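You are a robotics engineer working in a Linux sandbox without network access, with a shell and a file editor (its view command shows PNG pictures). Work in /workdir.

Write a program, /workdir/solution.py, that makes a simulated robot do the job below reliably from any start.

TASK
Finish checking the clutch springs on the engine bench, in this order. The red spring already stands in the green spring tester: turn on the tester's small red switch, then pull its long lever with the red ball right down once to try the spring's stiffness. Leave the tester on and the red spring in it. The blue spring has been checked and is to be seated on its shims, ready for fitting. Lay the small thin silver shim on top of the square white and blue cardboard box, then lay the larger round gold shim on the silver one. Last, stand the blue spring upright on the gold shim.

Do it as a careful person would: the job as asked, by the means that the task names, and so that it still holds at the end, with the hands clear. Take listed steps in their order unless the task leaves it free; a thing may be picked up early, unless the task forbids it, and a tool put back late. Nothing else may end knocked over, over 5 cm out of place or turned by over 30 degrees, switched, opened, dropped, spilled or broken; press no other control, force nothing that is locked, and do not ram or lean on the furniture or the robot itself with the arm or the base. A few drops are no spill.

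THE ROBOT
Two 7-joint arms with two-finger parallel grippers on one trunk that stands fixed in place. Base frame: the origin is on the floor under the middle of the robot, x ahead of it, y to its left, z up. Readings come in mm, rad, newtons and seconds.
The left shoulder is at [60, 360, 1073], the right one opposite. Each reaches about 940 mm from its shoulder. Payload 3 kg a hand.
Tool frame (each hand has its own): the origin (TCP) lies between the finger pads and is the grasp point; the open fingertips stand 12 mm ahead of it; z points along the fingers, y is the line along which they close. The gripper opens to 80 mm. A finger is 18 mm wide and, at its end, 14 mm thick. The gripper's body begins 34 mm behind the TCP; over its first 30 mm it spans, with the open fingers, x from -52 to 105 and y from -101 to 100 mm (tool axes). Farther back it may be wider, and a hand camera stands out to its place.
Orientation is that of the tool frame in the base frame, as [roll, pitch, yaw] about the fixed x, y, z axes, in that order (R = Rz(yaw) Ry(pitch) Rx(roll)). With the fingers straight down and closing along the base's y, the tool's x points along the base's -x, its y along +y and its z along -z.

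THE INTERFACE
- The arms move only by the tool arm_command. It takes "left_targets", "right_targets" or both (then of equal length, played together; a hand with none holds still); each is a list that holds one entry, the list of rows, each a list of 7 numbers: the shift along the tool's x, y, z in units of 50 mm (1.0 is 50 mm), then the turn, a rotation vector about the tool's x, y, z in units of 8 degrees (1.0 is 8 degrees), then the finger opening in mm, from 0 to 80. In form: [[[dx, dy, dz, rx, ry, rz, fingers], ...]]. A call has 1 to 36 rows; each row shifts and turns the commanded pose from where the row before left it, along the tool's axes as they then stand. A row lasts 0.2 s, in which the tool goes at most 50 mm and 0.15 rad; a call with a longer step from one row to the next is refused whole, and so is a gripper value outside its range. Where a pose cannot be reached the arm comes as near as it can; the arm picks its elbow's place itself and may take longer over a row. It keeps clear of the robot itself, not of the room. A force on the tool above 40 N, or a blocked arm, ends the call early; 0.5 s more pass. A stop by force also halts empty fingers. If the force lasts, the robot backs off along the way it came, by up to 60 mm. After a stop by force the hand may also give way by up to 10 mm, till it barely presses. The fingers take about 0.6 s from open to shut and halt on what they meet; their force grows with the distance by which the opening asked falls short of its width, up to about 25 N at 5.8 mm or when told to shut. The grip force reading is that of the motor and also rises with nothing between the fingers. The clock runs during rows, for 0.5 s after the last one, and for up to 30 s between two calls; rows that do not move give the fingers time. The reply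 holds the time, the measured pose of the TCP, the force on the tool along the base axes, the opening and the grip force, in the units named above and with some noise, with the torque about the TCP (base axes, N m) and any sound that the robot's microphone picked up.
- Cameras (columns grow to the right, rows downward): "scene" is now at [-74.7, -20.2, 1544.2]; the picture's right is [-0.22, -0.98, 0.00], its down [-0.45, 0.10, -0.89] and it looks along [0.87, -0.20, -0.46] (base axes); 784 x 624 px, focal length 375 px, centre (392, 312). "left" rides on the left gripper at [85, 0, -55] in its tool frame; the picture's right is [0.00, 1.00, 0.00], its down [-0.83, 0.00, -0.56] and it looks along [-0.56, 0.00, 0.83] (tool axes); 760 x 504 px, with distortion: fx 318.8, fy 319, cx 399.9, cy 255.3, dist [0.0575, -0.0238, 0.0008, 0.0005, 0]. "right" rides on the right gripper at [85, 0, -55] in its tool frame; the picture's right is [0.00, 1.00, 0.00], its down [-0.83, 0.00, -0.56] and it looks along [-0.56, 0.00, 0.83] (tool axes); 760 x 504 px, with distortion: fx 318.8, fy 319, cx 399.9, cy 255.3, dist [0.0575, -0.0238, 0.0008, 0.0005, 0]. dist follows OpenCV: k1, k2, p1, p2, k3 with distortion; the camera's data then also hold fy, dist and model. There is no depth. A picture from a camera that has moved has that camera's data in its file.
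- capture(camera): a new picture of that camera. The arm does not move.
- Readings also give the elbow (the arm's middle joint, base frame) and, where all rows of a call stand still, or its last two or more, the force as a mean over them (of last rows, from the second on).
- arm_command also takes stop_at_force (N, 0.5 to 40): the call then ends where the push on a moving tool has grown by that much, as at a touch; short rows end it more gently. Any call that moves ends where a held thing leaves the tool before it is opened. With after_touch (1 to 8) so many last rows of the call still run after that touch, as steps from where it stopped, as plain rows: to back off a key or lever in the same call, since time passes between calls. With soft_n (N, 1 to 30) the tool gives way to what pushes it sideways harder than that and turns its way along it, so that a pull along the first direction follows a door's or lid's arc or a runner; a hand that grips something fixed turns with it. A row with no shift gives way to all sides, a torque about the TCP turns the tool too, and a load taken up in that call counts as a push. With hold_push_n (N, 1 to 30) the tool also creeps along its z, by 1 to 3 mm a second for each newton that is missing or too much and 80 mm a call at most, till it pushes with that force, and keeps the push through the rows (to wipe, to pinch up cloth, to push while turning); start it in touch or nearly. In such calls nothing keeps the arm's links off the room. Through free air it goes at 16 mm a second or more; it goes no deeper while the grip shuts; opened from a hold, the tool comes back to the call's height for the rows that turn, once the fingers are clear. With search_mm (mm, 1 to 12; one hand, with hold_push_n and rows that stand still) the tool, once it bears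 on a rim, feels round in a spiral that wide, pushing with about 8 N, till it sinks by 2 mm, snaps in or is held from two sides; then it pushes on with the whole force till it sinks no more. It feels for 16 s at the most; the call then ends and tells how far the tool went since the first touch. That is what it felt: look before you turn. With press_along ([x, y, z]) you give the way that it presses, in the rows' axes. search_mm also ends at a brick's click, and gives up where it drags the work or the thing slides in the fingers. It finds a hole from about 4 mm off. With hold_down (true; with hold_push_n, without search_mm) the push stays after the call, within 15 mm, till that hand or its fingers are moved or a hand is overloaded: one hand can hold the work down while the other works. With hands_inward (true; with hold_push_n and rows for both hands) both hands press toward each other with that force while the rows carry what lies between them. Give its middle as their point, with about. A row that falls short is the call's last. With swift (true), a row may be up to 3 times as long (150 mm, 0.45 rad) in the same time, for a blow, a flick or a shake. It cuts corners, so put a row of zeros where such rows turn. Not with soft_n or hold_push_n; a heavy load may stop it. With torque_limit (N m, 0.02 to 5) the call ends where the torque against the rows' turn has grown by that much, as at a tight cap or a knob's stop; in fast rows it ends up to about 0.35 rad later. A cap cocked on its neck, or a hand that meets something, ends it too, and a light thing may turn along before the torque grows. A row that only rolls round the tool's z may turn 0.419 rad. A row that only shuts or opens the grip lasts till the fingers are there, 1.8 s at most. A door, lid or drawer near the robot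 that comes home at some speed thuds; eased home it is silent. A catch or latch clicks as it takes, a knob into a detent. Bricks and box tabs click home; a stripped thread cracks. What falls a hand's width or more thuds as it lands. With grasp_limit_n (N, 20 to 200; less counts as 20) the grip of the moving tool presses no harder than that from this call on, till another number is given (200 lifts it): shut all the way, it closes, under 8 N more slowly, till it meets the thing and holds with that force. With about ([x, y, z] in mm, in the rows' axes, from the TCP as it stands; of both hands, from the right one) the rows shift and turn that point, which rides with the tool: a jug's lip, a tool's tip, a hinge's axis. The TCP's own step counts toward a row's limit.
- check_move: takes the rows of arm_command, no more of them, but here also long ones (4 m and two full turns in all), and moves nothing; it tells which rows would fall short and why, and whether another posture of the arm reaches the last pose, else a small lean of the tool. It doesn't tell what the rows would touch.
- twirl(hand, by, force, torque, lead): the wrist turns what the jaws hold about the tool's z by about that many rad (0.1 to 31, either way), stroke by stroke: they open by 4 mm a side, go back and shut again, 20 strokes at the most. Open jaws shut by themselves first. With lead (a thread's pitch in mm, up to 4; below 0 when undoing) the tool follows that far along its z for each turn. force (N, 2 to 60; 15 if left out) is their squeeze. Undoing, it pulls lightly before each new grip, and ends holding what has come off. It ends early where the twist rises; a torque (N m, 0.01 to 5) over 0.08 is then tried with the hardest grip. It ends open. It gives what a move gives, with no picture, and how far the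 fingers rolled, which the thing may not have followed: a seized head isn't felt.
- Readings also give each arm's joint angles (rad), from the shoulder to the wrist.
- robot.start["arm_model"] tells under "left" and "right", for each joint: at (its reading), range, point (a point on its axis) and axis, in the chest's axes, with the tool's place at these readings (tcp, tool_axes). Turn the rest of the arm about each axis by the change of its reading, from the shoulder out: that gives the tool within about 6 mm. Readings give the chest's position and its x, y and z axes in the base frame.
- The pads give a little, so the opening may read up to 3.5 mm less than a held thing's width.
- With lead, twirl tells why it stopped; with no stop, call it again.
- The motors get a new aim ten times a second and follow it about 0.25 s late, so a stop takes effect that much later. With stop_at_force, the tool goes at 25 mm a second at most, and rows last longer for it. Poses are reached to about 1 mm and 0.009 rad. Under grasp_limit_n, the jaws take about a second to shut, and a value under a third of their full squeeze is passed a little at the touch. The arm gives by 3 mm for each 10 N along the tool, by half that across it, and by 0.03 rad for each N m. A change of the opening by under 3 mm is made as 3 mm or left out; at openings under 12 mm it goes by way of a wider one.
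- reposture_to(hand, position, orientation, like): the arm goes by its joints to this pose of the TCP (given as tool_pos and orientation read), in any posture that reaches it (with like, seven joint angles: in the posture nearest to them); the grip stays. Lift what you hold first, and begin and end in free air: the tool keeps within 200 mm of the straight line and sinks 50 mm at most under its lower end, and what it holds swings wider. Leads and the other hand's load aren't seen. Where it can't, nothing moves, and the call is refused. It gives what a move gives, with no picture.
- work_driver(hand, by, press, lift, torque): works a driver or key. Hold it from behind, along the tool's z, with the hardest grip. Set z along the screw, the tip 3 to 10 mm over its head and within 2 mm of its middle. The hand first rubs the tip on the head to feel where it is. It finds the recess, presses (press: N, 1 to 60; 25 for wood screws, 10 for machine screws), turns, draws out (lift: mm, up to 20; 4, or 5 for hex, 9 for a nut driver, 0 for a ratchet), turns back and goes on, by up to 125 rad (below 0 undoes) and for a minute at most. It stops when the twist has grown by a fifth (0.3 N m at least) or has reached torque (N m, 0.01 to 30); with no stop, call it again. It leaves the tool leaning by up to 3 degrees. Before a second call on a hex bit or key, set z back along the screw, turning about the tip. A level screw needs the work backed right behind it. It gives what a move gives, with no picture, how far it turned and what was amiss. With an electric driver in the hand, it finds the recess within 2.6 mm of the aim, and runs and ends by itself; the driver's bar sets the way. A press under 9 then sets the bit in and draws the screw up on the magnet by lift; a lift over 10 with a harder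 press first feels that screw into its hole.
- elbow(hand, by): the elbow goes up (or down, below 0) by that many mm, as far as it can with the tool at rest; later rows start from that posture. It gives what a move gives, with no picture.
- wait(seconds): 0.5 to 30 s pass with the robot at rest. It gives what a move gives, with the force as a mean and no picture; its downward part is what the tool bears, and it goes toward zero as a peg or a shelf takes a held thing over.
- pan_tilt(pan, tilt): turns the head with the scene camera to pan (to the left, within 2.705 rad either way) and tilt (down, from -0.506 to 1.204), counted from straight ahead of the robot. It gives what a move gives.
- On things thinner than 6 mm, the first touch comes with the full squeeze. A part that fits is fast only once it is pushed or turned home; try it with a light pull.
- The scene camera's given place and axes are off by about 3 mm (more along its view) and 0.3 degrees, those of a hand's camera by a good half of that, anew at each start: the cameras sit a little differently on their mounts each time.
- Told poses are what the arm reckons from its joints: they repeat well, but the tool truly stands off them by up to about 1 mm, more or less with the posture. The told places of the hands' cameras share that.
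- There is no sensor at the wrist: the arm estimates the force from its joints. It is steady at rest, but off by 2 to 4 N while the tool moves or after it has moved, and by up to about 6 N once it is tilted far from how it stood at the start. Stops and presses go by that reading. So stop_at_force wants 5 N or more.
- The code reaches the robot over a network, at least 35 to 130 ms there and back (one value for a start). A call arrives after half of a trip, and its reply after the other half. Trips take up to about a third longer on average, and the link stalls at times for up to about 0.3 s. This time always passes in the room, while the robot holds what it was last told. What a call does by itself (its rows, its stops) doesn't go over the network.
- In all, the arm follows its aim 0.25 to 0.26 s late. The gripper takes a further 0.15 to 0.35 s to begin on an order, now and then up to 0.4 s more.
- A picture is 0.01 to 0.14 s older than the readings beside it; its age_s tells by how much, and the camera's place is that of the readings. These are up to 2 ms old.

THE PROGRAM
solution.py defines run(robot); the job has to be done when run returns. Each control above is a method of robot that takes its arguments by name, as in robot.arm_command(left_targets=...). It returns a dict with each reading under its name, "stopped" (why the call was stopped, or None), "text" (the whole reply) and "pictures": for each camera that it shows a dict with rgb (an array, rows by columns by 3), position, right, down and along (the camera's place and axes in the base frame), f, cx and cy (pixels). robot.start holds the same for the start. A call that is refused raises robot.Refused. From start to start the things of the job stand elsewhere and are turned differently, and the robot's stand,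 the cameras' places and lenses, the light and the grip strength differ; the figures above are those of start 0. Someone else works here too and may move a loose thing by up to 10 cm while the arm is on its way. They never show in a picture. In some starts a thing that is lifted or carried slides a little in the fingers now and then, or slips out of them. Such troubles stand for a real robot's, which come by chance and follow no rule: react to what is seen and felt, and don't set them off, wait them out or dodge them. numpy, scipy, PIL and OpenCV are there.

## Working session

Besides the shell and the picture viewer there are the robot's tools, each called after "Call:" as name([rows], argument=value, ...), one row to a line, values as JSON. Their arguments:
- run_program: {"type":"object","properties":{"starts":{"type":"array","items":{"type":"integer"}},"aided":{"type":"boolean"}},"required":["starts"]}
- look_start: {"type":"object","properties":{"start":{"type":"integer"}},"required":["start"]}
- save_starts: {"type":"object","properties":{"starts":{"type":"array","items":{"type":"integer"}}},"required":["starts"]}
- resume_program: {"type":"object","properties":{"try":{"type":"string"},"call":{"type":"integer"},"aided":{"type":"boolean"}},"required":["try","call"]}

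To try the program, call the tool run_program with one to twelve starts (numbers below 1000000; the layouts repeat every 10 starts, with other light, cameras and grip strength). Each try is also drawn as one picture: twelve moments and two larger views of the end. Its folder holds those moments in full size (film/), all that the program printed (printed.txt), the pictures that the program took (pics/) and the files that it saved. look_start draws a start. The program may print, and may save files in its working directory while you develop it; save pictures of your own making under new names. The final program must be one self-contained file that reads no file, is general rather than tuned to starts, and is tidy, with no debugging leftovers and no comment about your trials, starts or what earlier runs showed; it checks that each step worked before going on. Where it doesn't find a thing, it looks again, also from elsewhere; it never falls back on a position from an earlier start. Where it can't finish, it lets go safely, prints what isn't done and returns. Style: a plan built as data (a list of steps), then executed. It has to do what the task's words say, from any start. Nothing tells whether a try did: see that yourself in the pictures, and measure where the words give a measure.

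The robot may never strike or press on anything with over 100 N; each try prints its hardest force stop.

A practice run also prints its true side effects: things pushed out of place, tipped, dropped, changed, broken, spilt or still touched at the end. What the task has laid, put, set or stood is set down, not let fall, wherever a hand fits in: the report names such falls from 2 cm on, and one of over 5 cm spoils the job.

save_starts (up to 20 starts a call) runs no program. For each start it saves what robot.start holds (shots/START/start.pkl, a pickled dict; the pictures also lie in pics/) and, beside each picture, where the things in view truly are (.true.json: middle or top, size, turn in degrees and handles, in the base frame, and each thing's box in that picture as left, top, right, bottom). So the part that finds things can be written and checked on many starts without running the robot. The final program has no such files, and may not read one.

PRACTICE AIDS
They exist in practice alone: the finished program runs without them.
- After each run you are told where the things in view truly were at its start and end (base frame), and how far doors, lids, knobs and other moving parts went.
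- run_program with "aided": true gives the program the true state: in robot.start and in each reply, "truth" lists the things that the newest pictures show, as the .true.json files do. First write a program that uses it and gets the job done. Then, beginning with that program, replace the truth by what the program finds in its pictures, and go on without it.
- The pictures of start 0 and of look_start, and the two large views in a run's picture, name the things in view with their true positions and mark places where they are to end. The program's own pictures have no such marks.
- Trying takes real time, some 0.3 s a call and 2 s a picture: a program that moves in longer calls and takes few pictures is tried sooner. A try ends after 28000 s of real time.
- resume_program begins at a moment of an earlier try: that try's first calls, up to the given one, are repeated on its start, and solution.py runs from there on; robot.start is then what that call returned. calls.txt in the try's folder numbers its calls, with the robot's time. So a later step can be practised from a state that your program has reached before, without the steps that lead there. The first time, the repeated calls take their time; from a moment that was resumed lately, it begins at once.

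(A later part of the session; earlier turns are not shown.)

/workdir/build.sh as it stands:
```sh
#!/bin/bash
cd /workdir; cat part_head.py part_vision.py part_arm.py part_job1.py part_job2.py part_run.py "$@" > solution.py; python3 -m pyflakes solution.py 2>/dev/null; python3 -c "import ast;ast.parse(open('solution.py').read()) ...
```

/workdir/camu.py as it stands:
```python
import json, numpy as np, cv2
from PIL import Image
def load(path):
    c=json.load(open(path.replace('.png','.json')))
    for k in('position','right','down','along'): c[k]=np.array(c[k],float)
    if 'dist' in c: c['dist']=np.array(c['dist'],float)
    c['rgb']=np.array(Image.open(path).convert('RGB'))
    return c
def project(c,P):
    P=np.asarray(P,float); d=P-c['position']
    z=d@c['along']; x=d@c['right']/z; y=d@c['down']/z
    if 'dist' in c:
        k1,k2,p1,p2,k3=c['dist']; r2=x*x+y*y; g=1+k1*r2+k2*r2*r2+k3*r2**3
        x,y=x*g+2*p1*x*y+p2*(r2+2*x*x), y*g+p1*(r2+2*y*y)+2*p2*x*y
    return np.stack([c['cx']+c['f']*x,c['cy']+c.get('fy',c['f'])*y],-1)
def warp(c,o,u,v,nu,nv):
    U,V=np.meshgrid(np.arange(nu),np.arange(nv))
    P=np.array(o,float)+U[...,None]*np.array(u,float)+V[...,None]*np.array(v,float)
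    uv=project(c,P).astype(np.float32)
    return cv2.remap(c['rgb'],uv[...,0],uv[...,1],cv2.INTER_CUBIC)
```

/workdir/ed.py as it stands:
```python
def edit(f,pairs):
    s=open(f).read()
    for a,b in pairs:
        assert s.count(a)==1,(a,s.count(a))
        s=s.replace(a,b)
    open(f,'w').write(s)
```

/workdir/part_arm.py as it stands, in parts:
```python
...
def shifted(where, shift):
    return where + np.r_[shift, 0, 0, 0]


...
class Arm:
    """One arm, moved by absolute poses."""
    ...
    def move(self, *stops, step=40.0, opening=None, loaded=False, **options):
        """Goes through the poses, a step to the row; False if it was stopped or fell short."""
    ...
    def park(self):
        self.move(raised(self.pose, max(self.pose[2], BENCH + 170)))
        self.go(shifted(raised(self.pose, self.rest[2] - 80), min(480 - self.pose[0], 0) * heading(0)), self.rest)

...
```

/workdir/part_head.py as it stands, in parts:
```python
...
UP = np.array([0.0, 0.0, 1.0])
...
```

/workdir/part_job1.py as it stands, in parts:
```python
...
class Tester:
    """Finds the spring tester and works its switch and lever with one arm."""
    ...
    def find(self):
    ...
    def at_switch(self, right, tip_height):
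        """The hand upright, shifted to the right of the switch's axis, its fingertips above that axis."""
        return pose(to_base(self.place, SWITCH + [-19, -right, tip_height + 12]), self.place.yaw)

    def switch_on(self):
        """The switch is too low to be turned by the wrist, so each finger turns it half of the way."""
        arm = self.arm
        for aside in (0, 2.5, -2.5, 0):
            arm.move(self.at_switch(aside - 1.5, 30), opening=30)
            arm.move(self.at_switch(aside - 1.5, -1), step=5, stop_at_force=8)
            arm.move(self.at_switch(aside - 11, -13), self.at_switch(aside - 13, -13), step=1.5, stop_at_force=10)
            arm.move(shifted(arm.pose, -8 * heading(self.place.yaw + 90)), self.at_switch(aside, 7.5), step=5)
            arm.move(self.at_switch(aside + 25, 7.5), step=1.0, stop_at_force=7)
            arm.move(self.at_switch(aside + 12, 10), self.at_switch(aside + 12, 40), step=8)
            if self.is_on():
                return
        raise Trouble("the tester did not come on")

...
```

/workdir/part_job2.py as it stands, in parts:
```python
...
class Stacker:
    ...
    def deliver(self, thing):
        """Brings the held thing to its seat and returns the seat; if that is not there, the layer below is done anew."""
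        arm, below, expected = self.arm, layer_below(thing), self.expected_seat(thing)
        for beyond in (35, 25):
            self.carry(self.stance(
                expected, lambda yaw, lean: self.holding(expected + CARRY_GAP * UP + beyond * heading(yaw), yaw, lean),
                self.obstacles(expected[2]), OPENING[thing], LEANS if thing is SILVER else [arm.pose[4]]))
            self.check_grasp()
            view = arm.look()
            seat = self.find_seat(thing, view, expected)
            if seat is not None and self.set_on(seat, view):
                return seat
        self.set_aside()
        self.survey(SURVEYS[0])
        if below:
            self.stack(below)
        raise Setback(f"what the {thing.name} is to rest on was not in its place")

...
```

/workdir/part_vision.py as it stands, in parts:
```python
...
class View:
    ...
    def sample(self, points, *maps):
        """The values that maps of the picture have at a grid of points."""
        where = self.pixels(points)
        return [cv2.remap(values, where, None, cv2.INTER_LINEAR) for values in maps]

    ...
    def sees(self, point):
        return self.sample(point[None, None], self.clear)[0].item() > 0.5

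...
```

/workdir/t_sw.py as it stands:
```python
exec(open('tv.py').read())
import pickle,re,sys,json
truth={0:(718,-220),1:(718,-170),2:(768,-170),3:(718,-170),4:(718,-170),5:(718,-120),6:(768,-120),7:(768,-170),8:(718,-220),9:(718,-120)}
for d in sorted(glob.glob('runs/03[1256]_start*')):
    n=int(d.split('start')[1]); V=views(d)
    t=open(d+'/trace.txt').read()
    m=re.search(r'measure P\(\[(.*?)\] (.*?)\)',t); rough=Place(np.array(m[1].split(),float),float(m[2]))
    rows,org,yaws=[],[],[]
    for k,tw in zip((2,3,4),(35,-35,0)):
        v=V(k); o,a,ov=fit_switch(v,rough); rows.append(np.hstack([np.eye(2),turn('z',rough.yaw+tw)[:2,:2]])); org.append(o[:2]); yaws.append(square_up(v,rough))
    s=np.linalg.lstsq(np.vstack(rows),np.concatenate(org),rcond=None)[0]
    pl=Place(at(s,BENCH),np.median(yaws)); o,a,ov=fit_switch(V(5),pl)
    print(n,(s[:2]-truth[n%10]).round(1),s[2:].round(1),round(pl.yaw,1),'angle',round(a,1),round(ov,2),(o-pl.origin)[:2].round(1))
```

```bash
cd /workdir && sed -i "s#runs/03\[1256\]_start\*#runs/04[0-9]_start*#" t_sw.py && python3 t_sw.py; cat tv.py; grep -n "def fit_switch" -A45 part_vision.py; grep -n "def shows_figures" -A20 part_vision.py
```

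```text
60 [11.   1.6] [-2.2  0. ] -0.4 angle 41.8 0.9 [-1.8  0.3]
61 [9.8 0.2] [ 2.8 -2.4] 0.4 angle 49.3 0.93 [ 2.4 -3.3]
62 [9.8 1.4] [-2.7 -0.3] 0.4 angle 49.0 0.9 [-2.9 -0.1]
63 [12.   1.1] [-3.3 -0.3] 0.2 angle 43.2 0.9 [-3.7  0.4]
65 [10.3  1.9] [-1.  -2.1] -0.1 angle 42.5 0.91 [-0.8 -1.8]
66 [11.   2.6] [-1.4  0.4] 0.3 angle 36.9 0.9 [-2.   0.5]
69 [10.2  0.6] [-0.2 -0.7] -0.1 angle -133.7 0.92 [-0.3 -0.4]
78 [12.   1.1] [-1.6 -2. ] -0.0 angle 43.1 0.9 [-1.2 -1.6]
84 [10.3  2.4] [-4.8 -1. ] -0.0 angle 40.3 0.89 [-4.7  0. ]
87 [11.3  0.7] [-0.4 -1.7] 0.1 angle 41.2 0.89 [-0.8 -1.4]
exec(open('part_head.py').read()+open('part_vision.py').read())
import glob,pickle
from camu import load
def views(d):
    fs=sorted(f for f in glob.glob(d+'/pics/*.png') if '/000_' not in f); P=pickle.load(open(d+'/poses.pkl','rb'))
    fs=fs[len(fs)-len(P):]
    return lambda n: View(load(fs[n-1]),*P[n-1])
def crop(v,p,r=60,size=480):
    u,w=v.pixels(np.array(p,float)[None])[0].astype(int)
    im=cv2.copyMakeBorder(v.picture['rgb'],r,r,r,r,cv2.BORDER_CONSTANT)[w:w+2*r,u:u+2*r]
    return cv2.resize(im,(size,size),interpolation=cv2.INTER_CUBIC)
def save(ims,cols,f='v/a.png'):
    while len(ims)%cols: ims.append(ims[0]*0)
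    cv2.imwrite(f,np.vstack([np.hstack(ims[i:i+cols]) for i in range(0,len(ims),cols)])[...,::-1])
334:def fit_switch(view, tester):
335-    """The tester's origin and the angle of the switch's blade (clockwise from upright) in a near view."""
336-    def knob(p):
337-        place = Place(tester.origin + at(p, 0), tester.yaw)
338-        blade = corners((-24, -6, -4, 4), -11, 11) @ turn("x", p[2]).T
339-        return [to_base(place, SWITCH + part) for part in (blade, cylinder([-3, 0, 0], heading(0), 11, 6))]
340-
341-    fits = [fit_outline([view], [(red(view), view.clear)], knob, [0, 0, angle], np.array([3, 3, 15]))
342-            for angle in (-45, 0, 45)]
343-    best, overlap = max(fits, key=lambda fit: fit[1])
344-    return tester.origin + at(best, 0), best[2], overlap
345-
346-
347-def shows_figures(view, tester):
348-    """Whether anything is written on the tester's display."""
349-    y, z = np.meshgrid(np.arange(34, 104, 0.5), np.arange(15, 30, 0.5))
350-    light, = view.sample(to_base(tester, np.dstack([0 * y, y, z])), view.light)
351-    strokes = cv2.morphologyEx(light, cv2.MORPH_BLACKHAT, np.ones((1, 15), np.uint8))
352-    return np.percentile(strokes, 98) > 0.15
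353-
354-
355-def shows_ball(view, centre):
356-    """Whether the lever's ball is at this point."""
357-    sight = (centre - view.eye) / np.linalg.norm(centre - view.eye)
358-
359-    def ball(p):
360-        return [cylinder(centre + p @ view.axes[:2], sight, BALL_RADIUS, 0)]
361-
362-    offset, overlap = fit_outline([view], [(red(view), view.clear)], ball, [0, 0], np.array([3, 3]))
363-    return overlap > 0.6 and np.linalg.norm(offset) < 15
364-
365-
366-def clutter_map(views, points, step):
367-    """How surely there is an edge at each point of a level grid, which a bare top does not have."""
368-    total, weight = 0.0, 1e-6
369-    for view in views:
370-        slopes, clear = view.slopes(points, step)
371-        total, weight = total + ramp(np.abs(slopes), 0.025, 0.06), weight + clear
372-    return np.where(weight > 0.5, total / weight, 0.2).astype(np.float32)
347:def shows_figures(view, tester):
348-    """Whether anything is written on the tester's display."""
349-    y, z = np.meshgrid(np.arange(34, 104, 0.5), np.arange(15, 30, 0.5))
350-    light, = view.sample(to_base(tester, np.dstack([0 * y, y, z])), view.light)
351-    strokes = cv2.morphologyEx(light, cv2.MORPH_BLACKHAT, np.ones((1, 15), np.uint8))
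352-    return np.percentile(strokes, 98) > 0.15
353-
354-
355-def shows_ball(view, centre):
356-    """Whether the lever's ball is at this point."""
357-    sight = (centre - view.eye) / np.linalg.norm(centre - view.eye)
358-
359-    def ball(p):
360-        return [cylinder(centre + p @ view.axes[:2], sight, BALL_RADIUS, 0)]
361-
362-    offset, overlap = fit_outline([view], [(red(view), view.clear)], ball, [0, 0], np.array([3, 3]))
363-    return overlap > 0.6 and np.linalg.norm(offset) < 15
364-
365-
366-def clutter_map(views, points, step):
367-    """How surely there is an edge at each point of a level grid, which a bare top does not have."""
```

View /workdir/runs/040_start66/pics/022_right.png

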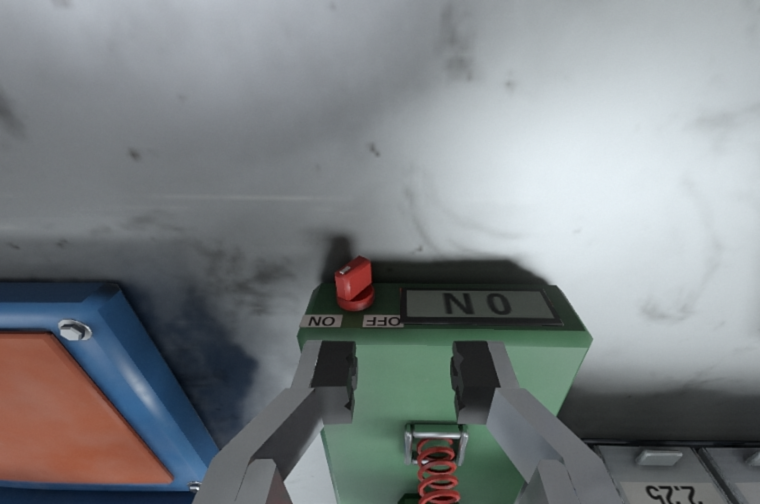

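```bash
cd /workdir && cat tail8.py tail_common.py ed.py; grep -n "def sees" -B2 -A8 part_vision.py; grep -n "sees" part_*.py
```

```text
def run(robot):
    left, right = Arm(robot, "left"), Arm(robot, "right")
    t = Tester(right); left.park(); t.find()
    import os
    err = {0: 3.0, 1: -3.0, 2: 0.0, 3: 5.0}[int(round(t.place.origin[1]/50))%2*0 + {(-4,15):0,(-3,15):1,(-2,15):2,(-3,16):3}.get((int(round(t.place.origin[1]/50)),int(round(t.place.origin[0]/50))),2)]
    print('err', err, t.place)
    t.place = Place(t.place.origin + [0, err, 0], t.place.yaw)
    t.switch_on()

def _resume(robot, tester_place):
    left, right = Arm(robot, "left"), Arm(robot, "right")
    for a in (left, right):
        M = a.rotation @ np.diag([-1.0, 1.0, -1.0])
        yaw, pitch, _ = Rotation.from_matrix(M).as_euler("ZYX", degrees=True)
        a.pose = pose(a.position, yaw, -pitch); a.opening = a.width
    tester = Tester(right); tester.place = tester_place
    return Stacker([left, right], tester)
def edit(f,pairs):
    s=open(f).read()
    for a,b in pairs:
        assert s.count(a)==1,(a,s.count(a))
        s=s.replace(a,b)
    open(f,'w').write(s)
81-        return self.picture["f"] / max((point - self.eye) @ self.axes[2], 40.0)
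82-
83:    def sees(self, point):
84-        return self.sample(point[None, None], self.clear)[0].item() > 0.5
85-
86-    def slopes(self, points, step):
87-        """The slope of the log brightness per mm over a level grid, as complex numbers."""
88-        light, clear = self.sample(points, self.light, self.clear)
89-        clear = cv2.erode((clear > 0.99).astype(np.float32), disc(7))
90-        dx, dy = (slope - 0.7 * cv2.GaussianBlur(slope * clear, (0, 0), 3 / step)
91-                  for slope in np.gradient(cv2.GaussianBlur(light, (0, 0), 0.6 / step ** 0.5 + 0.4), step))
part_vision.py:83:    def sees(self, point):
```

```bash
cd /workdir && python3 - <<'E'
from ed import edit
edit('part_job1.py',[("""            arm.move(self.at_switch(aside + 25, 7.5), step=1.0, stop_at_force=7)
            arm.move(self.at_switch(aside + 12, 10), self.at_switch(aside + 12, 40), step=8)
""","""            arm.move(self.at_switch(aside + 25, 7.5), step=1.0, stop_at_force=11)
            arm.move(shifted(arm.pose, 30 * UP), step=8)
""")])
edit('part_vision.py',[("""    def sees(self, point):
        return self.sample(point[None, None], self.clear)[0].item() > 0.5

""","")])
edit('part_job2.py',[('"""Brings the held thing to its seat and returns the seat; if that is not there, the layer below is done anew."""','"""Brings the held thing to its seat and returns the seat; if that is gone, the layer below is done anew."""')])
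E
cat > tail9.py <<'E'
def run(robot):
    left, right = Arm(robot, "left"), Arm(robot, "right")
    t = Tester(right); left.park(); t.find()
    t.switch_on()
E
./build.sh dbg.py tail9.py; awk 'length>120' part_*.py
```

```text
(no output)
```

Call:
run_program(starts=[66,55,84,78,61,87])

```text
start 66: the program ran to its end; ended at 33 s after 18 calls; force stops 0; side effects: none; picture: runs/041_start66/film.png
truly, at the start (base frame, mm): spring tester switch middle [768.0, -120.0, 902.0], turned to 0.0 degrees (shut 0.0, open 90.0); spring tester lever middle [872.0, -115.0, 1183.0], turned to -0.0 degrees (shut 0.0, open 80.0); 2.00 mm valve shim middle [540.0, 45.0, 881.0], turned 93.0 degrees; clutch kit box middle [730.0, 227.0, 905.0], turned 25.0 degrees; ride height shim middle [589.0, 257.0, 883.0], turned -118.0 degrees; clutch spring middle [598.0, -11.0, 892.0], turned -168.0 degrees
truly, at the end (base frame, mm): spring tester switch middle [768.0, -120.0, 902.0], turned to 90.0 degrees (shut 0.0, open 90.0); spring tester lever middle [872.0, -115.0, 1183.0], turned to -0.0 degrees (shut 0.0, open 80.0); 2.00 mm valve shim middle [540.0, 45.0, 881.0], turned 93.0 degrees; clutch kit box middle [730.0, 227.0, 905.0], turned 25.0 degrees; ride height shim middle [589.0, 257.0, 883.0], turned -118.0 degrees; clutch spring middle [598.0, -11.0, 892.0], turned -168.0 degrees; upper coils middle [880.0, -70.0, 967.0], slid to -0.0 (shut 0.0, open 14.0); clutch spring middle [880.0, -70.0, 942.0], turned 90.0 degrees; spring tester ram middle [880.0, -70.0, 1069.0], slid to -0.0 (shut 0.0, open 55.0); upper coils middle [598.0, -11.0, 917.0], slid to -0.0 (shut 0.0, open 14.0); keys drawer middle [687.0, -235.0, 724.0], slid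 to 0.0 (shut 0.0, open 377.0); cylinder head middle [633.0, -420.0, 925.0], turned 98.0 degrees; spanners drawer middle [687.0, -235.0, 638.0], slid to 0.0 (shut 0.0, open 377.0); 2.55 drawer middle [1042.0, 134.0, 981.0], slid to -0.0 (shut 0.0, open 115.0); 2.85 drawer middle [1042.0, 134.0, 1054.0], slid to -0.0 (shut 0.0, open 115.0); 2.25 drawer middle [1042.0, 134.0, 908.0], slid to -0.0 (shut 0.0, open 115.0)
truly, parts that move: spring tester switch turns from 0 (shut) to 90 (open) degrees: 0 at the start, 0 to 90 on the way, 90 at the end; spring tester lever turns from 0 (shut) to 80 (open) degrees: -0 at the start, -0 to -0 on the way, -0 at the end; upper coils slides from 0 (shut) to 14 (open) mm: -0 at the start, -0 to -0 on the way, -0 at the end; spring tester ram slides from 0 (shut) to 55 (open) mm: -0 at the start, -0 to -0 on the way, -0 at the end; keys drawer slides from 0 (shut) to 377 (open) mm: 0 at the start, 0 to 0 on the way, 0 at the end; spanners drawer slides from 0 (shut) to 377 (open) mm: 0 at the start, 0 to 0 on the way, 0 at the end; 2.55 drawer slides from 0 (shut) to 115 (open) mm: -0 at the start, -0 to -0 on the way, -0 at the end; 2.25 drawer slides from 0 (shut) to 115 (open) mm: -0 at the start, -0 to -0 on the way, -0 at the end

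start 55: the program ran to its end; ended at 33 s after 18 calls; force stops 0; side effects: none; picture: runs/041_start55/film.png
truly, at the start (base frame, mm): spring tester switch middle [718.0, -120.0, 902.0], turned to 0.0 degrees (shut 0.0, open 90.0); spring tester lever middle [822.0, -115.0, 1183.0], turned to -0.0 degrees (shut 0.0, open 80.0); 2.00 mm valve shim middle [598.0, 126.0, 881.0], turned 13.0 degrees; clutch kit box middle [792.0, 260.0, 905.0], turned -82.0 degrees; ride height shim middle [640.0, 467.0, 883.0], turned -171.0 degrees; clutch spring middle [509.0, 53.0, 892.0], turned -9.0 degrees
truly, at the end (base frame, mm): spring tester switch middle [718.0, -120.0, 902.0], turned to 90.0 degrees (shut 0.0, open 90.0); spring tester lever middle [822.0, -115.0, 1183.0], turned to -0.0 degrees (shut 0.0, open 80.0); 2.00 mm valve shim middle [598.0, 126.0, 881.0], turned 13.0 degrees; clutch kit box middle [792.0, 260.0, 905.0], turned -82.0 degrees; ride height shim middle [640.0, 467.0, 883.0], turned -171.0 degrees; clutch spring middle [509.0, 53.0, 892.0], turned -9.0 degrees; upper coils middle [830.0, -70.0, 967.0], slid to -0.0 (shut 0.0, open 14.0); clutch spring middle [830.0, -70.0, 942.0], turned 90.0 degrees; spring tester ram middle [830.0, -70.0, 1069.0], slid to -0.0 (shut 0.0, open 55.0); upper coils middle [509.0, 53.0, 917.0], slid to -0.0 (shut 0.0, open 14.0); keys drawer middle [637.0, -235.0, 724.0], slid to 0.0 (shut 0.0, open 377.0); cylinder head middle [583.0, -419.0, 925.0], turned 98.0 degrees; spanners drawer middle [637.0, -235.0, 638.0], slid to 0.0 (shut 0.0, open 377.0); 2.55 drawer middle [992.0, 134.0, 981.0], slid to -0.0 (shut 0.0, open 115.0); 2.85 drawer middle [992.0, 134.0, 1054.0], slid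 to -0.0 (shut 0.0, open 115.0); 2.25 drawer middle [992.0, 134.0, 908.0], slid to -0.0 (shut 0.0, open 115.0)
truly, parts that move: spring tester switch turns from 0 (shut) to 90 (open) degrees: 0 at the start, 0 to 90 on the way, 90 at the end; spring tester lever turns from 0 (shut) to 80 (open) degrees: -0 at the start, -0 to -0 on the way, -0 at the end; upper coils slides from 0 (shut) to 14 (open) mm: -0 at the start, -0 to -0 on the way, -0 at the end; spring tester ram slides from 0 (shut) to 55 (open) mm: -0 at the start, -0 to -0 on the way, -0 at the end; keys drawer slides from 0 (shut) to 377 (open) mm: 0 at the start, 0 to 0 on the way, 0 at the end; spanners drawer slides from 0 (shut) to 377 (open) mm: 0 at the start, 0 to 0 on the way, 0 at the end; 2.55 drawer slides from 0 (shut) to 115 (open) mm: -0 at the start, -0 to -0 on the way, -0 at the end; 2.25 drawer slides from 0 (shut) to 115 (open) mm: -0 at the start, -0 to -0 on the way, -0 at the end

start 84: the program ran to its end; ended at 33 s after 18 calls; force stops 0; side effects: none; picture: runs/041_start84/film.png
truly, at the start (base frame, mm): spring tester switch middle [718.0, -170.0, 902.0], turned to 0.0 degrees (shut 0.0, open 90.0); spring tester lever middle [822.0, -165.0, 1183.0], turned to -0.0 degrees (shut 0.0, open 80.0); 2.00 mm valve shim middle [613.0, 188.0, 881.0], turned 22.0 degrees; clutch kit box middle [795.0, 71.0, 905.0], turned 104.0 degrees; ride height shim middle [484.0, 99.0, 883.0], turned 21.0 degrees; clutch spring middle [685.0, -94.0, 892.0], turned 55.0 degrees
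truly, at the end (base frame, mm): spring tester switch middle [718.0, -170.0, 902.0], turned to 90.0 degrees (shut 0.0, open 90.0); spring tester lever middle [822.0, -165.0, 1183.0], turned to -0.0 degrees (shut 0.0, open 80.0); 2.00 mm valve shim middle [613.0, 188.0, 881.0], turned 22.0 degrees; clutch kit box middle [795.0, 71.0, 905.0], turned 104.0 degrees; ride height shim middle [484.0, 99.0, 883.0], turned 21.0 degrees; clutch spring middle [685.0, -94.0, 892.0], turned 55.0 degrees; upper coils middle [685.0, -94.0, 917.0], slid to -0.0 (shut 0.0, open 14.0); upper coils middle [830.0, -120.0, 967.0], slid to -0.0 (shut 0.0, open 14.0); clutch spring middle [830.0, -120.0, 942.0], turned 90.0 degrees; spring tester ram middle [830.0, -120.0, 1069.0], slid to -0.0 (shut 0.0, open 55.0); keys drawer middle [637.0, -285.0, 724.0], slid to 0.0 (shut 0.0, open 377.0); cylinder head middle [583.0, -470.0, 925.0], turned 98.0 degrees; 2.55 drawer middle [992.0, 84.0, 981.0], slid to -0.0 (shut 0.0, open 115.0); spanners drawer middle [637.0, -285.0, 638.0], slid to 0.0 (shut 0.0, open 377.0); 2.85 drawer middle [992.0, 84.0, 1054.0], slid to -0.0 (shut 0.0, open 115.0); 2.25 drawer middle [992.0, 84.0, 908.0], slid to -0.0 (shut 0.0, open 115.0)
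truly, parts that move: spring tester switch turns from 0 (shut) to 90 (open) degrees: 0 at the start, 0 to 90 on the way, 90 at the end; spring tester lever turns from 0 (shut) to 80 (open) degrees: -0 at the start, -0 to -0 on the way, -0 at the end; upper coils slides from 0 (shut) to 14 (open) mm: -0 at the start, -0 to -0 on the way, -0 at the end; spring tester ram slides from 0 (shut) to 55 (open) mm: -0 at the start, -0 to -0 on the way, -0 at the end; keys drawer slides from 0 (shut) to 377 (open) mm: 0 at the start, 0 to 0 on the way, 0 at the end; spanners drawer slides from 0 (shut) to 377 (open) mm: 0 at the start, 0 to 0 on the way, 0 at the end; 2.55 drawer slides from 0 (shut) to 115 (open) mm: -0 at the start, -0 to -0 on the way, -0 at the end; 2.25 drawer slides from 0 (shut) to 115 (open) mm: -0 at the start, -0 to -0 on the way, -0 at the end

start 78: the program ran to its end; ended at 34 s after 18 calls; force stops 0; side effects: none; picture: runs/041_start78/film.png
truly, at the start (base frame, mm): spring tester switch middle [718.0, -220.0, 902.0], turned to 0.0 degrees (shut 0.0, open 90.0); spring tester lever middle [822.0, -215.0, 1183.0], turned to -0.0 degrees (shut 0.0, open 80.0); 2.00 mm valve shim middle [588.0, 105.0, 881.0], turned -72.0 degrees; clutch kit box middle [781.0, 56.0, 905.0], turned 24.0 degrees; ride height shim middle [658.0, 229.0, 883.0], turned 92.0 degrees; clutch spring middle [654.0, -162.0, 892.0], turned 131.0 degrees
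truly, at the end (base frame, mm): spring tester switch middle [718.0, -220.0, 902.0], turned to 90.0 degrees (shut 0.0, open 90.0); spring tester lever middle [822.0, -215.0, 1183.0], turned to -0.0 degrees (shut 0.0, open 80.0); 2.00 mm valve shim middle [588.0, 105.0, 881.0], turned -72.0 degrees; clutch kit box middle [781.0, 56.0, 905.0], turned 24.0 degrees; ride height shim middle [658.0, 229.0, 883.0], turned 92.0 degrees; clutch spring middle [654.0, -162.0, 892.0], turned 131.0 degrees; upper coils middle [654.0, -162.0, 917.0], slid to -0.0 (shut 0.0, open 14.0); upper coils middle [830.0, -170.0, 967.0], slid to -0.0 (shut 0.0, open 14.0); clutch spring middle [830.0, -170.0, 942.0], turned 90.0 degrees; spring tester ram middle [830.0, -170.0, 1069.0], slid to -0.0 (shut 0.0, open 55.0); keys drawer middle [637.0, -335.0, 724.0], slid to 0.0 (shut 0.0, open 377.0); cylinder head middle [583.0, -520.0, 925.0], turned 98.0 degrees; spanners drawer middle [637.0, -335.0, 638.0], slid to 0.0 (shut 0.0, open 377.0); 2.55 drawer middle [992.0, 34.0, 981.0], slid to -0.0 (shut 0.0, open 115.0); 2.85 drawer middle [992.0, 34.0, 1054.0], slid to -0.0 (shut 0.0, open 115.0); 2.25 drawer middle [992.0, 34.0, 908.0], slid to -0.0 (shut 0.0, open 115.0)
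truly, parts that move: spring tester switch turns from 0 (shut) to 90 (open) degrees: 0 at the start, 0 to 90 on the way, 90 at the end; spring tester lever turns from 0 (shut) to 80 (open) degrees: -0 at the start, -0 to -0 on the way, -0 at the end; upper coils slides from 0 (shut) to 14 (open) mm: -0 at the start, -0 to -0 on the way, -0 at the end; spring tester ram slides from 0 (shut) to 55 (open) mm: -0 at the start, -0 to -0 on the way, -0 at the end; keys drawer slides from 0 (shut) to 377 (open) mm: 0 at the start, 0 to 0 on the way, 0 at the end; spanners drawer slides from 0 (shut) to 377 (open) mm: 0 at the start, 0 to 0 on the way, 0 at the end; 2.55 drawer slides from 0 (shut) to 115 (open) mm: -0 at the start, -0 to -0 on the way, -0 at the end; 2.25 drawer slides from 0 (shut) to 115 (open) mm: -0 at the start, -0 to -0 on the way, -0 at the end

start 61: the program ran to its end; ended at 33 s after 18 calls; force stops 0; side effects: none; picture: runs/041_start61/film.png
truly, at the start (base frame, mm): spring tester switch middle [718.0, -170.0, 902.0], turned to 0.0 degrees (shut 0.0, open 90.0); spring tester lever middle [822.0, -165.0, 1183.0], turned to -0.0 degrees (shut 0.0, open 80.0); 2.00 mm valve shim middle [660.0, -137.0, 881.0], turned -149.0 degrees; clutch kit box middle [685.0, 92.0, 905.0], turned -132.0 degrees; ride height shim middle [482.0, 155.0, 883.0], turned -77.0 degrees; clutch spring middle [475.0, -101.0, 892.0], turned -7.0 degrees
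truly, at the end (base frame, mm): spring tester switch middle [718.0, -170.0, 902.0], turned to 90.0 degrees (shut 0.0, open 90.0); spring tester lever middle [822.0, -165.0, 1183.0], turned to -0.0 degrees (shut 0.0, open 80.0); 2.00 mm valve shim middle [660.0, -137.0, 881.0], turned -149.0 degrees; clutch kit box middle [685.0, 92.0, 905.0], turned -132.0 degrees; ride height shim middle [482.0, 155.0, 883.0], turned -77.0 degrees; clutch spring middle [475.0, -101.0, 892.0], turned -7.0 degrees; upper coils middle [830.0, -120.0, 967.0], slid to -0.0 (shut 0.0, open 14.0); clutch spring middle [830.0, -120.0, 942.0], turned 90.0 degrees; spring tester ram middle [830.0, -120.0, 1069.0], slid to -0.0 (shut 0.0, open 55.0); upper coils middle [475.0, -101.0, 917.0], slid to -0.0 (shut 0.0, open 14.0); keys drawer middle [637.0, -285.0, 724.0], slid to 0.0 (shut 0.0, open 377.0); cylinder head middle [583.0, -470.0, 925.0], turned 98.0 degrees; spanners drawer middle [637.0, -285.0, 638.0], slid to 0.0 (shut 0.0, open 377.0); 2.55 drawer middle [992.0, 84.0, 981.0], slid to -0.0 (shut 0.0, open 115.0); 2.85 drawer middle [992.0, 84.0, 1054.0], slid to -0.0 (shut 0.0, open 115.0); 2.25 drawer middle [992.0, 84.0, 908.0], slid to -0.0 (shut 0.0, open 115.0)
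truly, parts that move: spring tester switch turns from 0 (shut) to 90 (open) degrees: 0 at the start, 0 to 90 on the way, 90 at the end; spring tester lever turns from 0 (shut) to 80 (open) degrees: -0 at the start, -0 to -0 on the way, -0 at the end; upper coils slides from 0 (shut) to 14 (open) mm: -0 at the start, -0 to -0 on the way, -0 at the end; spring tester ram slides from 0 (shut) to 55 (open) mm: -0 at the start, -0 to -0 on the way, -0 at the end; keys drawer slides from 0 (shut) to 377 (open) mm: 0 at the start, 0 to 0 on the way, 0 at the end; spanners drawer slides from 0 (shut) to 377 (open) mm: 0 at the start, 0 to 0 on the way, 0 at the end; 2.55 drawer slides from 0 (shut) to 115 (open) mm: -0 at the start, -0 to -0 on the way, -0 at the end; 2.25 drawer slides from 0 (shut) to 115 (open) mm: -0 at the start, -0 to -0 on the way, -0 at the end

start 87: the program ran to its end; ended at 33 s after 18 calls; force stops 0; side effects: none; picture: runs/041_start87/film.png
truly, at the start (base frame, mm): spring tester switch middle [768.0, -170.0, 902.0], turned to 0.0 degrees (shut 0.0, open 90.0); spring tester lever middle [872.0, -165.0, 1183.0], turned to -0.0 degrees (shut 0.0, open 80.0); 2.00 mm valve shim middle [692.0, 130.0, 881.0], turned -15.0 degrees; clutch kit box middle [850.0, 256.0, 905.0], turned 97.0 degrees; ride height shim middle [718.0, 194.0, 883.0], turned 10.0 degrees; clutch spring middle [620.0, -95.0, 892.0], turned -139.0 degrees
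truly, at the end (base frame, mm): spring tester switch middle [768.0, -170.0, 902.0], turned to 90.0 degrees (shut 0.0, open 90.0); spring tester lever middle [872.0, -165.0, 1183.0], turned to -0.0 degrees (shut 0.0, open 80.0); 2.00 mm valve shim middle [692.0, 130.0, 881.0], turned -15.0 degrees; clutch kit box middle [850.0, 256.0, 905.0], turned 97.0 degrees; ride height shim middle [718.0, 194.0, 883.0], turned 10.0 degrees; clutch spring middle [620.0, -95.0, 892.0], turned -139.0 degrees; upper coils middle [620.0, -95.0, 917.0], slid to -0.0 (shut 0.0, open 14.0); upper coils middle [880.0, -120.0, 967.0], slid to -0.0 (shut 0.0, open 14.0); clutch spring middle [880.0, -120.0, 942.0], turned 90.0 degrees; keys drawer middle [687.0, -285.0, 724.0], slid to 0.0 (shut 0.0, open 377.0); cylinder head middle [633.0, -470.0, 925.0], turned 98.0 degrees; spanners drawer middle [687.0, -285.0, 638.0], slid to 0.0 (shut 0.0, open 377.0); 2.55 drawer middle [1042.0, 84.0, 981.0], slid to -0.0 (shut 0.0, open 115.0); 2.85 drawer middle [1042.0, 84.0, 1054.0], slid to -0.0 (shut 0.0, open 115.0); 2.25 drawer middle [1042.0, 84.0, 908.0], slid to -0.0 (shut 0.0, open 115.0); 3.15 drawer middle [1042.0, 84.0, 1127.0], slid to 0.0 (shut 0.0, open 115.0)
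truly, parts that move: spring tester switch turns from 0 (shut) to 90 (open) degrees: 0 at the start, 0 to 90 on the way, 90 at the end; spring tester lever turns from 0 (shut) to 80 (open) degrees: -0 at the start, -0 to -0 on the way, -0 at the end; upper coils slides from 0 (shut) to 14 (open) mm: -0 at the start, -0 to -0 on the way, -0 at the end; spring tester ram slides from 0 (shut) to 55 (open) mm: -0 at the start, -0 to -0 on the way, -0 at the end; keys drawer slides from 0 (shut) to 377 (open) mm: 0 at the start, 0 to 0 on the way, 0 at the end; spanners drawer slides from 0 (shut) to 377 (open) mm: 0 at the start, 0 to 0 on the way, 0 at the end; 2.55 drawer slides from 0 (shut) to 115 (open) mm: -0 at the start, -0 to -0 on the way, -0 at the end; 2.25 drawer slides from 0 (shut) to 115 (open) mm: -0 at the start, -0 to -0 on the way, -0 at the end
```

```bash
cd /workdir && cat part_vision.py
```

```text
# ------------------------------------------------------------------ seeing

def ramp(value, low, high):
    return np.clip((value - low) / (high - low), 0, 1).astype(np.float32)


def disc(diameter):
    size = 2 * int(diameter / 2) + 1
    return cv2.getStructuringElement(cv2.MORPH_ELLIPSE, (size, size))


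class View:
    """A hand camera's picture as white-balanced colour maps, with the fingers masked out."""

    def __init__(self, picture, tcp, tool, width):
        self.picture = picture
        self.eye = np.array(picture["position"], float)
        self.axes = np.array([picture[key] for key in ("right", "down", "along")], float)
        rgb = cv2.GaussianBlur(picture["rgb"].astype(np.float32), (0, 0), 0.7) + 1
        top = rgb.max(axis=2)
        greys = rgb[(top > 50) & (top < 245) & (rgb.min(axis=2) > 0.7 * top)]
        if len(greys):
            rgb /= np.median(greys / greys.mean(axis=1, keepdims=True), axis=0)
        r, g, b = rgb.transpose(2, 0, 1)
        self.light = np.log(rgb.min(axis=2) + 15)
        self.blueness = (b - r) / (b + r + 12) * (b > g)
        yellowness = (np.minimum(r, g) - b) / np.minimum(g + b + 12, 3 * np.maximum(280 - b, 25))
        self.colours = {
            "blue": ramp(self.blueness, 0.10, 0.22),
            "yellow": ramp(yellowness, 0.06, 0.13) * (r - g < 0.6 * (r - b)),
            "red": ramp((r - np.maximum(g, b)) / (r + g + 12), 0.15, 0.33),
            "green": ramp((g - np.maximum(r, b)) / (g + r + 12), 0.04, 0.10),
        }
        self.colours["grey"] = 1 - ramp(np.ptp(rgb, axis=2) / (top + 20), 0.12, 0.25)
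        fingers = []
        for side in (-1, 1):
            tip = corners((-10, 10, side * (width / 2 - 1), side * (width / 2 + 16)), -8, 13)
            root = corners((-13, 13, side * (width / 2 + 2), side * (width / 2 + 30)), -40)
            fingers.append(tcp + np.vstack([tip, root]) @ tool.T)
        self.clear = 1 - self.cover(fingers)

    def pixels(self, points):
        """Where points show in the picture; points well out of sight fall outside of it."""
        camera = self.picture
        local = (points - self.eye) @ self.axes.T
        depth = np.maximum(local[..., 2], np.hypot(local[..., 0], local[..., 1]) / 1.7 + 1e-6)
        x, y = local[..., 0] / depth, local[..., 1] / depth
        k1, k2, p1, p2, k3 = camera.get("dist", np.zeros(5))
        r2 = x * x + y * y
        gain = 1 + r2 * (k1 + r2 * (k2 + r2 * k3))
        u = x * gain + 2 * p1 * x * y + p2 * (r2 + 2 * x * x)
        v = y * gain + 2 * p2 * x * y + p1 * (r2 + 2 * y * y)
        return np.stack([camera["cx"] + camera["f"] * u,
                         camera["cy"] + camera.get("fy", camera["f"]) * v], axis=-1).astype(np.float32)

    def sample(self, points, *maps):
        """The values that maps of the picture have at a grid of points."""
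        where = self.pixels(points)
        return [cv2.remap(values, where, None, cv2.INTER_LINEAR) for values in maps]

    def cover(self, shapes, window=None, wire=0.0):
        """How much of each pixel of a window (left, top, width, height) some shapes cover.

        A shape is the points of a convex solid or, with a wire thickness, of a bent wire.
        """
        left, top, width, height = window or (0, 0, *self.light.shape[::-1])
        fine = 3 if window else 1
        canvas = np.zeros((height * fine, width * fine), np.uint8)
        for points in shapes:
            path = np.round(((self.pixels(points) - (left, top) + 0.5) * fine - 0.5) * 16).astype(np.int32)
            if wire:
                thickness = int(np.ceil(wire * fine * self.scale(points.mean(axis=0))))
                cv2.polylines(canvas, [path], False, 255, thickness, cv2.LINE_8, 4)
            else:
                cv2.fillConvexPoly(canvas, cv2.convexHull(path), 255, cv2.LINE_8, 4)
        return cv2.resize(canvas, (width, height), interpolation=cv2.INTER_AREA).astype(np.float32) / 255

    def scale(self, point):
        """Pixels per mm at a point."""
        return self.picture["f"] / max((point - self.eye) @ self.axes[2], 40.0)

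    def slopes(self, points, step):
        """The slope of the log brightness per mm over a level grid, as complex numbers."""
        light, clear = self.sample(points, self.light, self.clear)
        clear = cv2.erode((clear > 0.99).astype(np.float32), disc(7))
        dx, dy = (slope - 0.7 * cv2.GaussianBlur(slope * clear, (0, 0), 3 / step)
                  for slope in np.gradient(cv2.GaussianBlur(light, (0, 0), 0.6 / step ** 0.5 + 0.4), step))
        return (dx + 1j * dy) * clear, clear


def peaks(scores, spacing, least, count):
    """Indices of the highest local maxima."""
    tops = np.argwhere((scores >= cv2.dilate(scores, disc(spacing))) & (scores > least))
    return sorted(map(tuple, tops), key=lambda index: -scores[index])[:count]


def match_layout(views, layers, centre, half, yaws, step):
    """Finds a pattern of rectangles; layers are (feature, height, [(rectangle, weight)])."""
    reach = max(np.hypot(*corners(rect, 0)[:, :2].T).max() for _, _, parts in layers for rect, _ in parts)
    pattern_points = grid(np.zeros(3), reach + step, step)
    margin = len(pattern_points) // 2
    points = grid(at(centre, BENCH), (round(half / step) + margin) * step, step)
    found = []
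    for feature, height, _ in layers:
        total = weight = 1e-6
        for view in views:
            values, clear = view.sample(points + height * UP, feature(view), view.clear)
            clear = clear / np.linalg.norm(points - view.eye, axis=2) ** 2 * 1e5
            total, weight = total + values * clear, weight + clear
        found.append((total / weight).astype(np.float32))
    best = (-1.0, None)
    for yaw in yaws:
        local = pattern_points @ turn("z", yaw)
        scores = 0
        for values, (_, _, parts) in zip(found, layers):
            shapes = [(ramp(-outside(rect, local), -step / 2, step / 2), w) for rect, w in parts]
            support = np.max([shape for shape, _ in shapes], axis=0)
            pattern = sum(shape * w for shape, w in shapes)
            pattern = pattern - support * pattern.sum() / support.sum()
            mean, square = (cv2.matchTemplate(v, support, cv2.TM_CCORR) for v in (values, values ** 2))
            variation = np.maximum(square - mean ** 2 / support.sum(), 0) + 0.002 * support.sum()
            match = cv2.matchTemplate(values, pattern, cv2.TM_CCORR)
            scores = scores + match / np.sqrt(variation * (pattern ** 2).sum())
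        row, column = np.unravel_index(scores.argmax(), scores.shape)
        if scores[row, column] / len(layers) > best[0]:
            best = (scores[row, column] / len(layers), Place(points[row + margin, column + margin], yaw))
    return best


def find_layout(views, layers, centre, half, yaws, least):
    """A coarse search for a pattern, then a fine one; None if it is not there."""
    _, place = match_layout(views, layers, centre, half, yaws, 4.0)
    score, place = match_layout(views, layers, place.origin, 8, place.yaw + np.arange(-4, 4.1, 0.5), 1.0)
    return place if score > least else None


def blue(view):
    return view.colours["blue"]


def green(view):
    return view.colours["green"]


def red(view):
    return view.colours["red"]


def ink(view):
    """Thin dark strokes, as of print."""
    width = 7 * view.picture["f"] / (view.eye[2] - BENCH - BOX.height)
    strokes = cv2.morphologyEx(view.light, cv2.MORPH_BLACKHAT, disc(width))
    return cv2.GaussianBlur(ramp(strokes, 0.05, 0.4), (0, 0), width / 4)


BOX_LAYOUT = [
    (blue, BOX.height, [(BOX_TOP, 0), (BOX_BAND, 1), (BOX_BRAND, 0.4)]),
    (ink, BOX.height, [((-48, 82, -82, 82), 0), (BOX_BRAND, 0.7)] + [(rect, 1) for rect in BOX_TEXT]),
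]
TESTER_LAYOUT = [
    (green, TESTER_BASE_HEIGHT - 4, [((0, 90, -50, 150), 0), ((0, 90, -30, 130), 1)]),
    (green, 3.0, [((-20, 15, -15, 115), 0), ((0, 15, -15, 115), 1)]),
    (red, SWITCH[2], [((-50, 25, -35, 35), 0), ((-24, 3, -10, 10), 1)]),
]


def fit_outline(views, masks, shapes, start, strides, wire=0.0, margin=12.0):
    """Fits shapes(parameters) to a (colour, known) pair of masks in each view.

    Returns the parameters and the mean overlap, from 0 to 1.
    """
    start, patches = np.array(start, float), []
    points = np.vstack(shapes(start))
    for view, (colour, known) in zip(views, masks):
        where, border = view.pixels(points), margin * view.scale(points.mean(axis=0))
        left, top = np.maximum(where.min(axis=0) - border, 0).astype(int)
        right, bottom = np.minimum(where.max(axis=0) + border, known.shape[::-1]).astype(int)
        if right > left and bottom > top:
            window, known = (left, top, right - left, bottom - top), known[top:bottom, left:right]
            if (view.cover([points], window) * known).sum() > 0.35 * cv2.contourArea(cv2.convexHull(where)):
                patches.append((view, window, known, colour[top:bottom, left:right] * known))
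    if not patches:
        return start, 0.0

    def mismatch(offsets):
        posed, overlaps = shapes(start + offsets * strides), []
        for view, window, known, colour in patches:
            cover = view.cover(posed, window, wire) * known
            shared = np.minimum(cover, colour).sum()
            overlaps.append(shared / (cover.sum() + colour.sum() - shared + 1e-6))
        return -np.mean(overlaps)

    simplex = np.vstack([np.zeros(len(start)), np.eye(len(start))])
    best = minimize(mismatch, simplex[0], method="Nelder-Mead",
                    options={"initial_simplex": simplex, "xatol": 0.05, "fatol": 2e-3, "maxfev": 200})
    return start + best.x * strides, -best.fun


def roundness(slopes, clear, radius, step):
    """How well edges run round a circle about each point, and how much of that circle is seen."""
    points = grid(np.zeros(3), radius + 3, step)
    angle = np.arctan2(points[..., 1], points[..., 0])
    ring = np.exp(-0.5 * ((np.linalg.norm(points, axis=2) - radius) / (0.3 + step / 2)) ** 2)
    ring /= ring.sum()
    strength, direction = edge_strength(slopes), np.angle(slopes)
    total = sum(share * cv2.filter2D(strength * wave(order * direction), -1, ring * wave(order * angle))
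                for order, share in ((2, 0.3), (4, 0.4), (6, 0.3)) for wave in (np.cos, np.sin))
    seen = cv2.filter2D(clear, -1, ring)
    return total / np.maximum(seen, 0.7), seen


def edge_strength(slopes):
    return np.abs(slopes) ** 2 / (np.abs(slopes) ** 2 + 0.02 ** 2)


def spread(values, radius):
    """The mean over a disc about each point."""
    kernel = disc(2 * radius).astype(np.float32)
    return cv2.filter2D(values, -1, kernel / kernel.sum())


def find_shims(views, shim, support, centre, half, mirroring=False):
    """Sightings of a shim that lies at a height, the best first.

    A shim is known by its round edges and, unless it mirrors something held over it, by its colour.
    """
    step = 0.5 if half < 100 else 1.0
    points = grid(at(centre, support + shim.height), half + shim.radius + 8, step)
    maps = []
    for view in views:
        slopes, clear = view.slopes(points, step)
        score, seen = roundness(slopes, clear, shim.radius, step)
        colour, = view.sample(points, view.colours[shim.colour])
        colour = np.ones_like(colour) if mirroring else spread(colour, shim.radius / step)
        if shim is GOLD:
            score = (score + roundness(slopes, clear, GOLD_HOLE, step)[0]) / 2 * ramp(colour, 0.15, 0.6)
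        else:
            label = ramp(spread(edge_strength(slopes), SILVER_LABEL / step), 0.25, 0.6)
            score = score * (0.7 + 0.3 * label) * ramp(colour, 0.6, 0.95)
        maps.append(score * ramp(seen, 0.4, 0.6))
    scores = np.max(maps, axis=0).astype(np.float32)
    return [Sighting(points[index] - UP * shim.height / 2, UP, scores[index])
            for index in peaks(scores, 30 / step, 0.2, 12)]


def box_blues(box, eye):
    """The blue parts of the box that face a camera, as solids with a margin."""
    top, rects = BOX.height, [BOX_BAND, BOX_BRAND, (85, 85, -85, 85), (-85, 85, 85, 85), (-85, 85, -85, -85)]
    parts = [corners(np.add(rect, (-4, 4, -4, 4)), top) for rect in rects]
    parts += [corners((side * 82, side * 89, -89, 89), 0, top) for side in (-1, 1)
              if side * to_local(box, eye)[0] > 80]
    return [to_base(box, part) for part in parts]


def unconfused(view, box):
    """Where in a view neither the fingers nor the blue of the box can be mixed up with the spring."""
    return view.clear * (1 - view.cover(box_blues(box, view.eye))) if box else view.clear


def filled_blue(view, known, near):
    """The blue of a view with the gaps between coils filled in."""
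    wire = ramp(view.blueness, 0.05, 0.15) * known
    reach = 9 * view.scale(near)
    swollen = cv2.distanceTransform((wire < 0.5).astype(np.uint8), cv2.DIST_L2, 5) < reach
    return np.maximum(wire, cv2.distanceTransform(swollen.astype(np.uint8), cv2.DIST_L2, 5) > reach + 1)


def find_springs(views, support, centre, half, box):
    """Rough sightings of the spring, standing or lying at a height, by its outline, the best first."""
    knowns = [unconfused(view, box) for view in views]
    masks = [(filled_blue(view, known, at(centre, support + 25)), known) for view, known in zip(views, knowns)]
    sightings = []
    for height, yaws in ((SPRING.height / 2, [None]), (SPRING.radius, [0, 60, 120])):
        points = grid(at(centre, support + height), half + 30, 3.0)
        total, weight = 0.0, 0.5
        for view, pair in zip(views, masks):
            colour, known = view.sample(points, *pair)
            total, weight = total + colour * known, weight + known
        blobs = spread(total / weight, 4) - spread(total / weight, 14)
        for index, yaw in product(peaks(blobs, 14, 0.12, 3 if half < 100 else 8), yaws):
            def posed(p):
                return at(p, support + height), UP if yaw is None else heading(p[2])
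            start = [*points[index][:2]] + ([] if yaw is None else [yaw])
            best, overlap = fit_outline(views, masks, lambda p: [cylinder(*posed(p), SPRING.radius, SPRING.height - 2)],
                                        start, np.array([4, 4, 20])[:len(start)], margin=25)
            sightings.append(Sighting(*posed(best), overlap))
    return sorted(sightings, key=lambda sighting: -sighting.score)


def fit_coils(view, box, posed, strides):
    """Fits the spring's wire to a near view; posed(offsets) gives its centre and axis."""
    known = unconfused(view, box)
    centre, axis = posed(np.zeros(len(strides)))
    inside = view.cover([cylinder(centre, axis, SPRING.radius, SPRING.height)]) * known > 0.5
    if not inside.any():
        return Sighting(centre, axis, 0.0)
    level = max(np.percentile(view.blueness[inside], 80), 0.1)
    masks = [(ramp(view.blueness, 0.3 * level, 0.8 * level), known)]

    def coils(p):
        middle, along = posed(p[1:])
        rise = np.linspace(-0.5, 0.5, 73)[:, None]
        return [circle(middle + 47 * rise * along, along, 11.1, np.radians(p[0]) + 12 * np.pi * rise)]

    fits = [fit_outline([view], masks, coils, [phase] + [0] * len(strides), np.array([40, *strides]), 2.3)
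            for phase in range(0, 360, 60)]
    best, overlap = max(fits, key=lambda fit: fit[1])
    return Sighting(*posed(best[1:]), overlap)


def refine_spring(view, box, rough):
    """Sharpens a rough sighting of the spring at rest."""
    if rough.axis[2] > 0.5:
        return fit_coils(view, box, lambda p: (rough.centre + at(p, 0), UP), [2, 2])
    return fit_coils(view, box, lambda p: (rough.centre + at(p, 0), turn("z", p[2]) @ rough.axis), [2, 2, 6])


def square_up(view, place):
    """The tester's yaw, sharpened by the direction of the level edges of its base."""
    points = grid(to_base(place, [35, 50, TESTER_BASE_HEIGHT]), 95, 1.0)
    slopes, _ = view.slopes(points, 1.0)
    weight = edge_strength(slopes) ** 2 * (outside((-35, 80, -36, 136), to_local(place, points)) < 0)
    yaw = place.yaw
    for window in (8, 6, 4, 4, 4, 4):
        off = (np.degrees(np.angle(slopes)) - yaw + 45) % 90 - 45
        yaw += np.average(off, weights=weight * np.exp(-0.5 * (off / window) ** 2) + 1e-12)
    return yaw


def fit_switch(view, tester):
    """The tester's origin and the angle of the switch's blade (clockwise from upright) in a near view."""
    def knob(p):
        place = Place(tester.origin + at(p, 0), tester.yaw)
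        blade = corners((-24, -6, -4, 4), -11, 11) @ turn("x", p[2]).T
        return [to_base(place, SWITCH + part) for part in (blade, cylinder([-3, 0, 0], heading(0), 11, 6))]

    fits = [fit_outline([view], [(red(view), view.clear)], knob, [0, 0, angle], np.array([3, 3, 15]))
            for angle in (-45, 0, 45)]
    best, overlap = max(fits, key=lambda fit: fit[1])
    return tester.origin + at(best, 0), best[2], overlap


def shows_figures(view, tester):
    """Whether anything is written on the tester's display."""
    y, z = np.meshgrid(np.arange(34, 104, 0.5), np.arange(15, 30, 0.5))
    light, = view.sample(to_base(tester, np.dstack([0 * y, y, z])), view.light)
    strokes = cv2.morphologyEx(light, cv2.MORPH_BLACKHAT, np.ones((1, 15), np.uint8))
    return np.percentile(strokes, 98) > 0.15


def shows_ball(view, centre):
    """Whether the lever's ball is at this point."""
    sight = (centre - view.eye) / np.linalg.norm(centre - view.eye)

    def ball(p):
        return [cylinder(centre + p @ view.axes[:2], sight, BALL_RADIUS, 0)]

    offset, overlap = fit_outline([view], [(red(view), view.clear)], ball, [0, 0], np.array([3, 3]))
    return overlap > 0.6 and np.linalg.norm(offset) < 15


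def clutter_map(views, points, step):
    """How surely there is an edge at each point of a level grid, which a bare top does not have."""
    total, weight = 0.0, 1e-6
    for view in views:
        slopes, clear = view.slopes(points, step)
        total, weight = total + ramp(np.abs(slopes), 0.025, 0.06), weight + clear
    return np.where(weight > 0.5, total / weight, 0.2).astype(np.float32)
```

```bash
cd /workdir && ./build.sh && wc solution.py && python3 - <<'E'
import ast,re
s=open('solution.py').read()
t=ast.parse(s)
names=set()
for n in ast.walk(t):
    if isinstance(n,(ast.FunctionDef,ast.ClassDef)): names.add(n.name)
for n in t.body:
    if isinstance(n,ast.Assign):
        for x in ast.walk(n.targets[0]):
            if isinstance(x,ast.Name): names.add(x.id)
for n in sorted(names):
    c=len(re.findall(r'\b'+n+r'\b',s))
    if c<2: print('unused',n)
print([l for l in s.splitlines() if 'open(' in l or 'truth' in l or 'print(' in l])
E
```

```text
 1365  7947 66057 solution.py
['                print(f"Trying again: {setback}")', '            print(f"Stopped: {trouble}. Not done: " + "; ".join(later.aim for later in plan[index:]))', '    print("The job is done.")']
```

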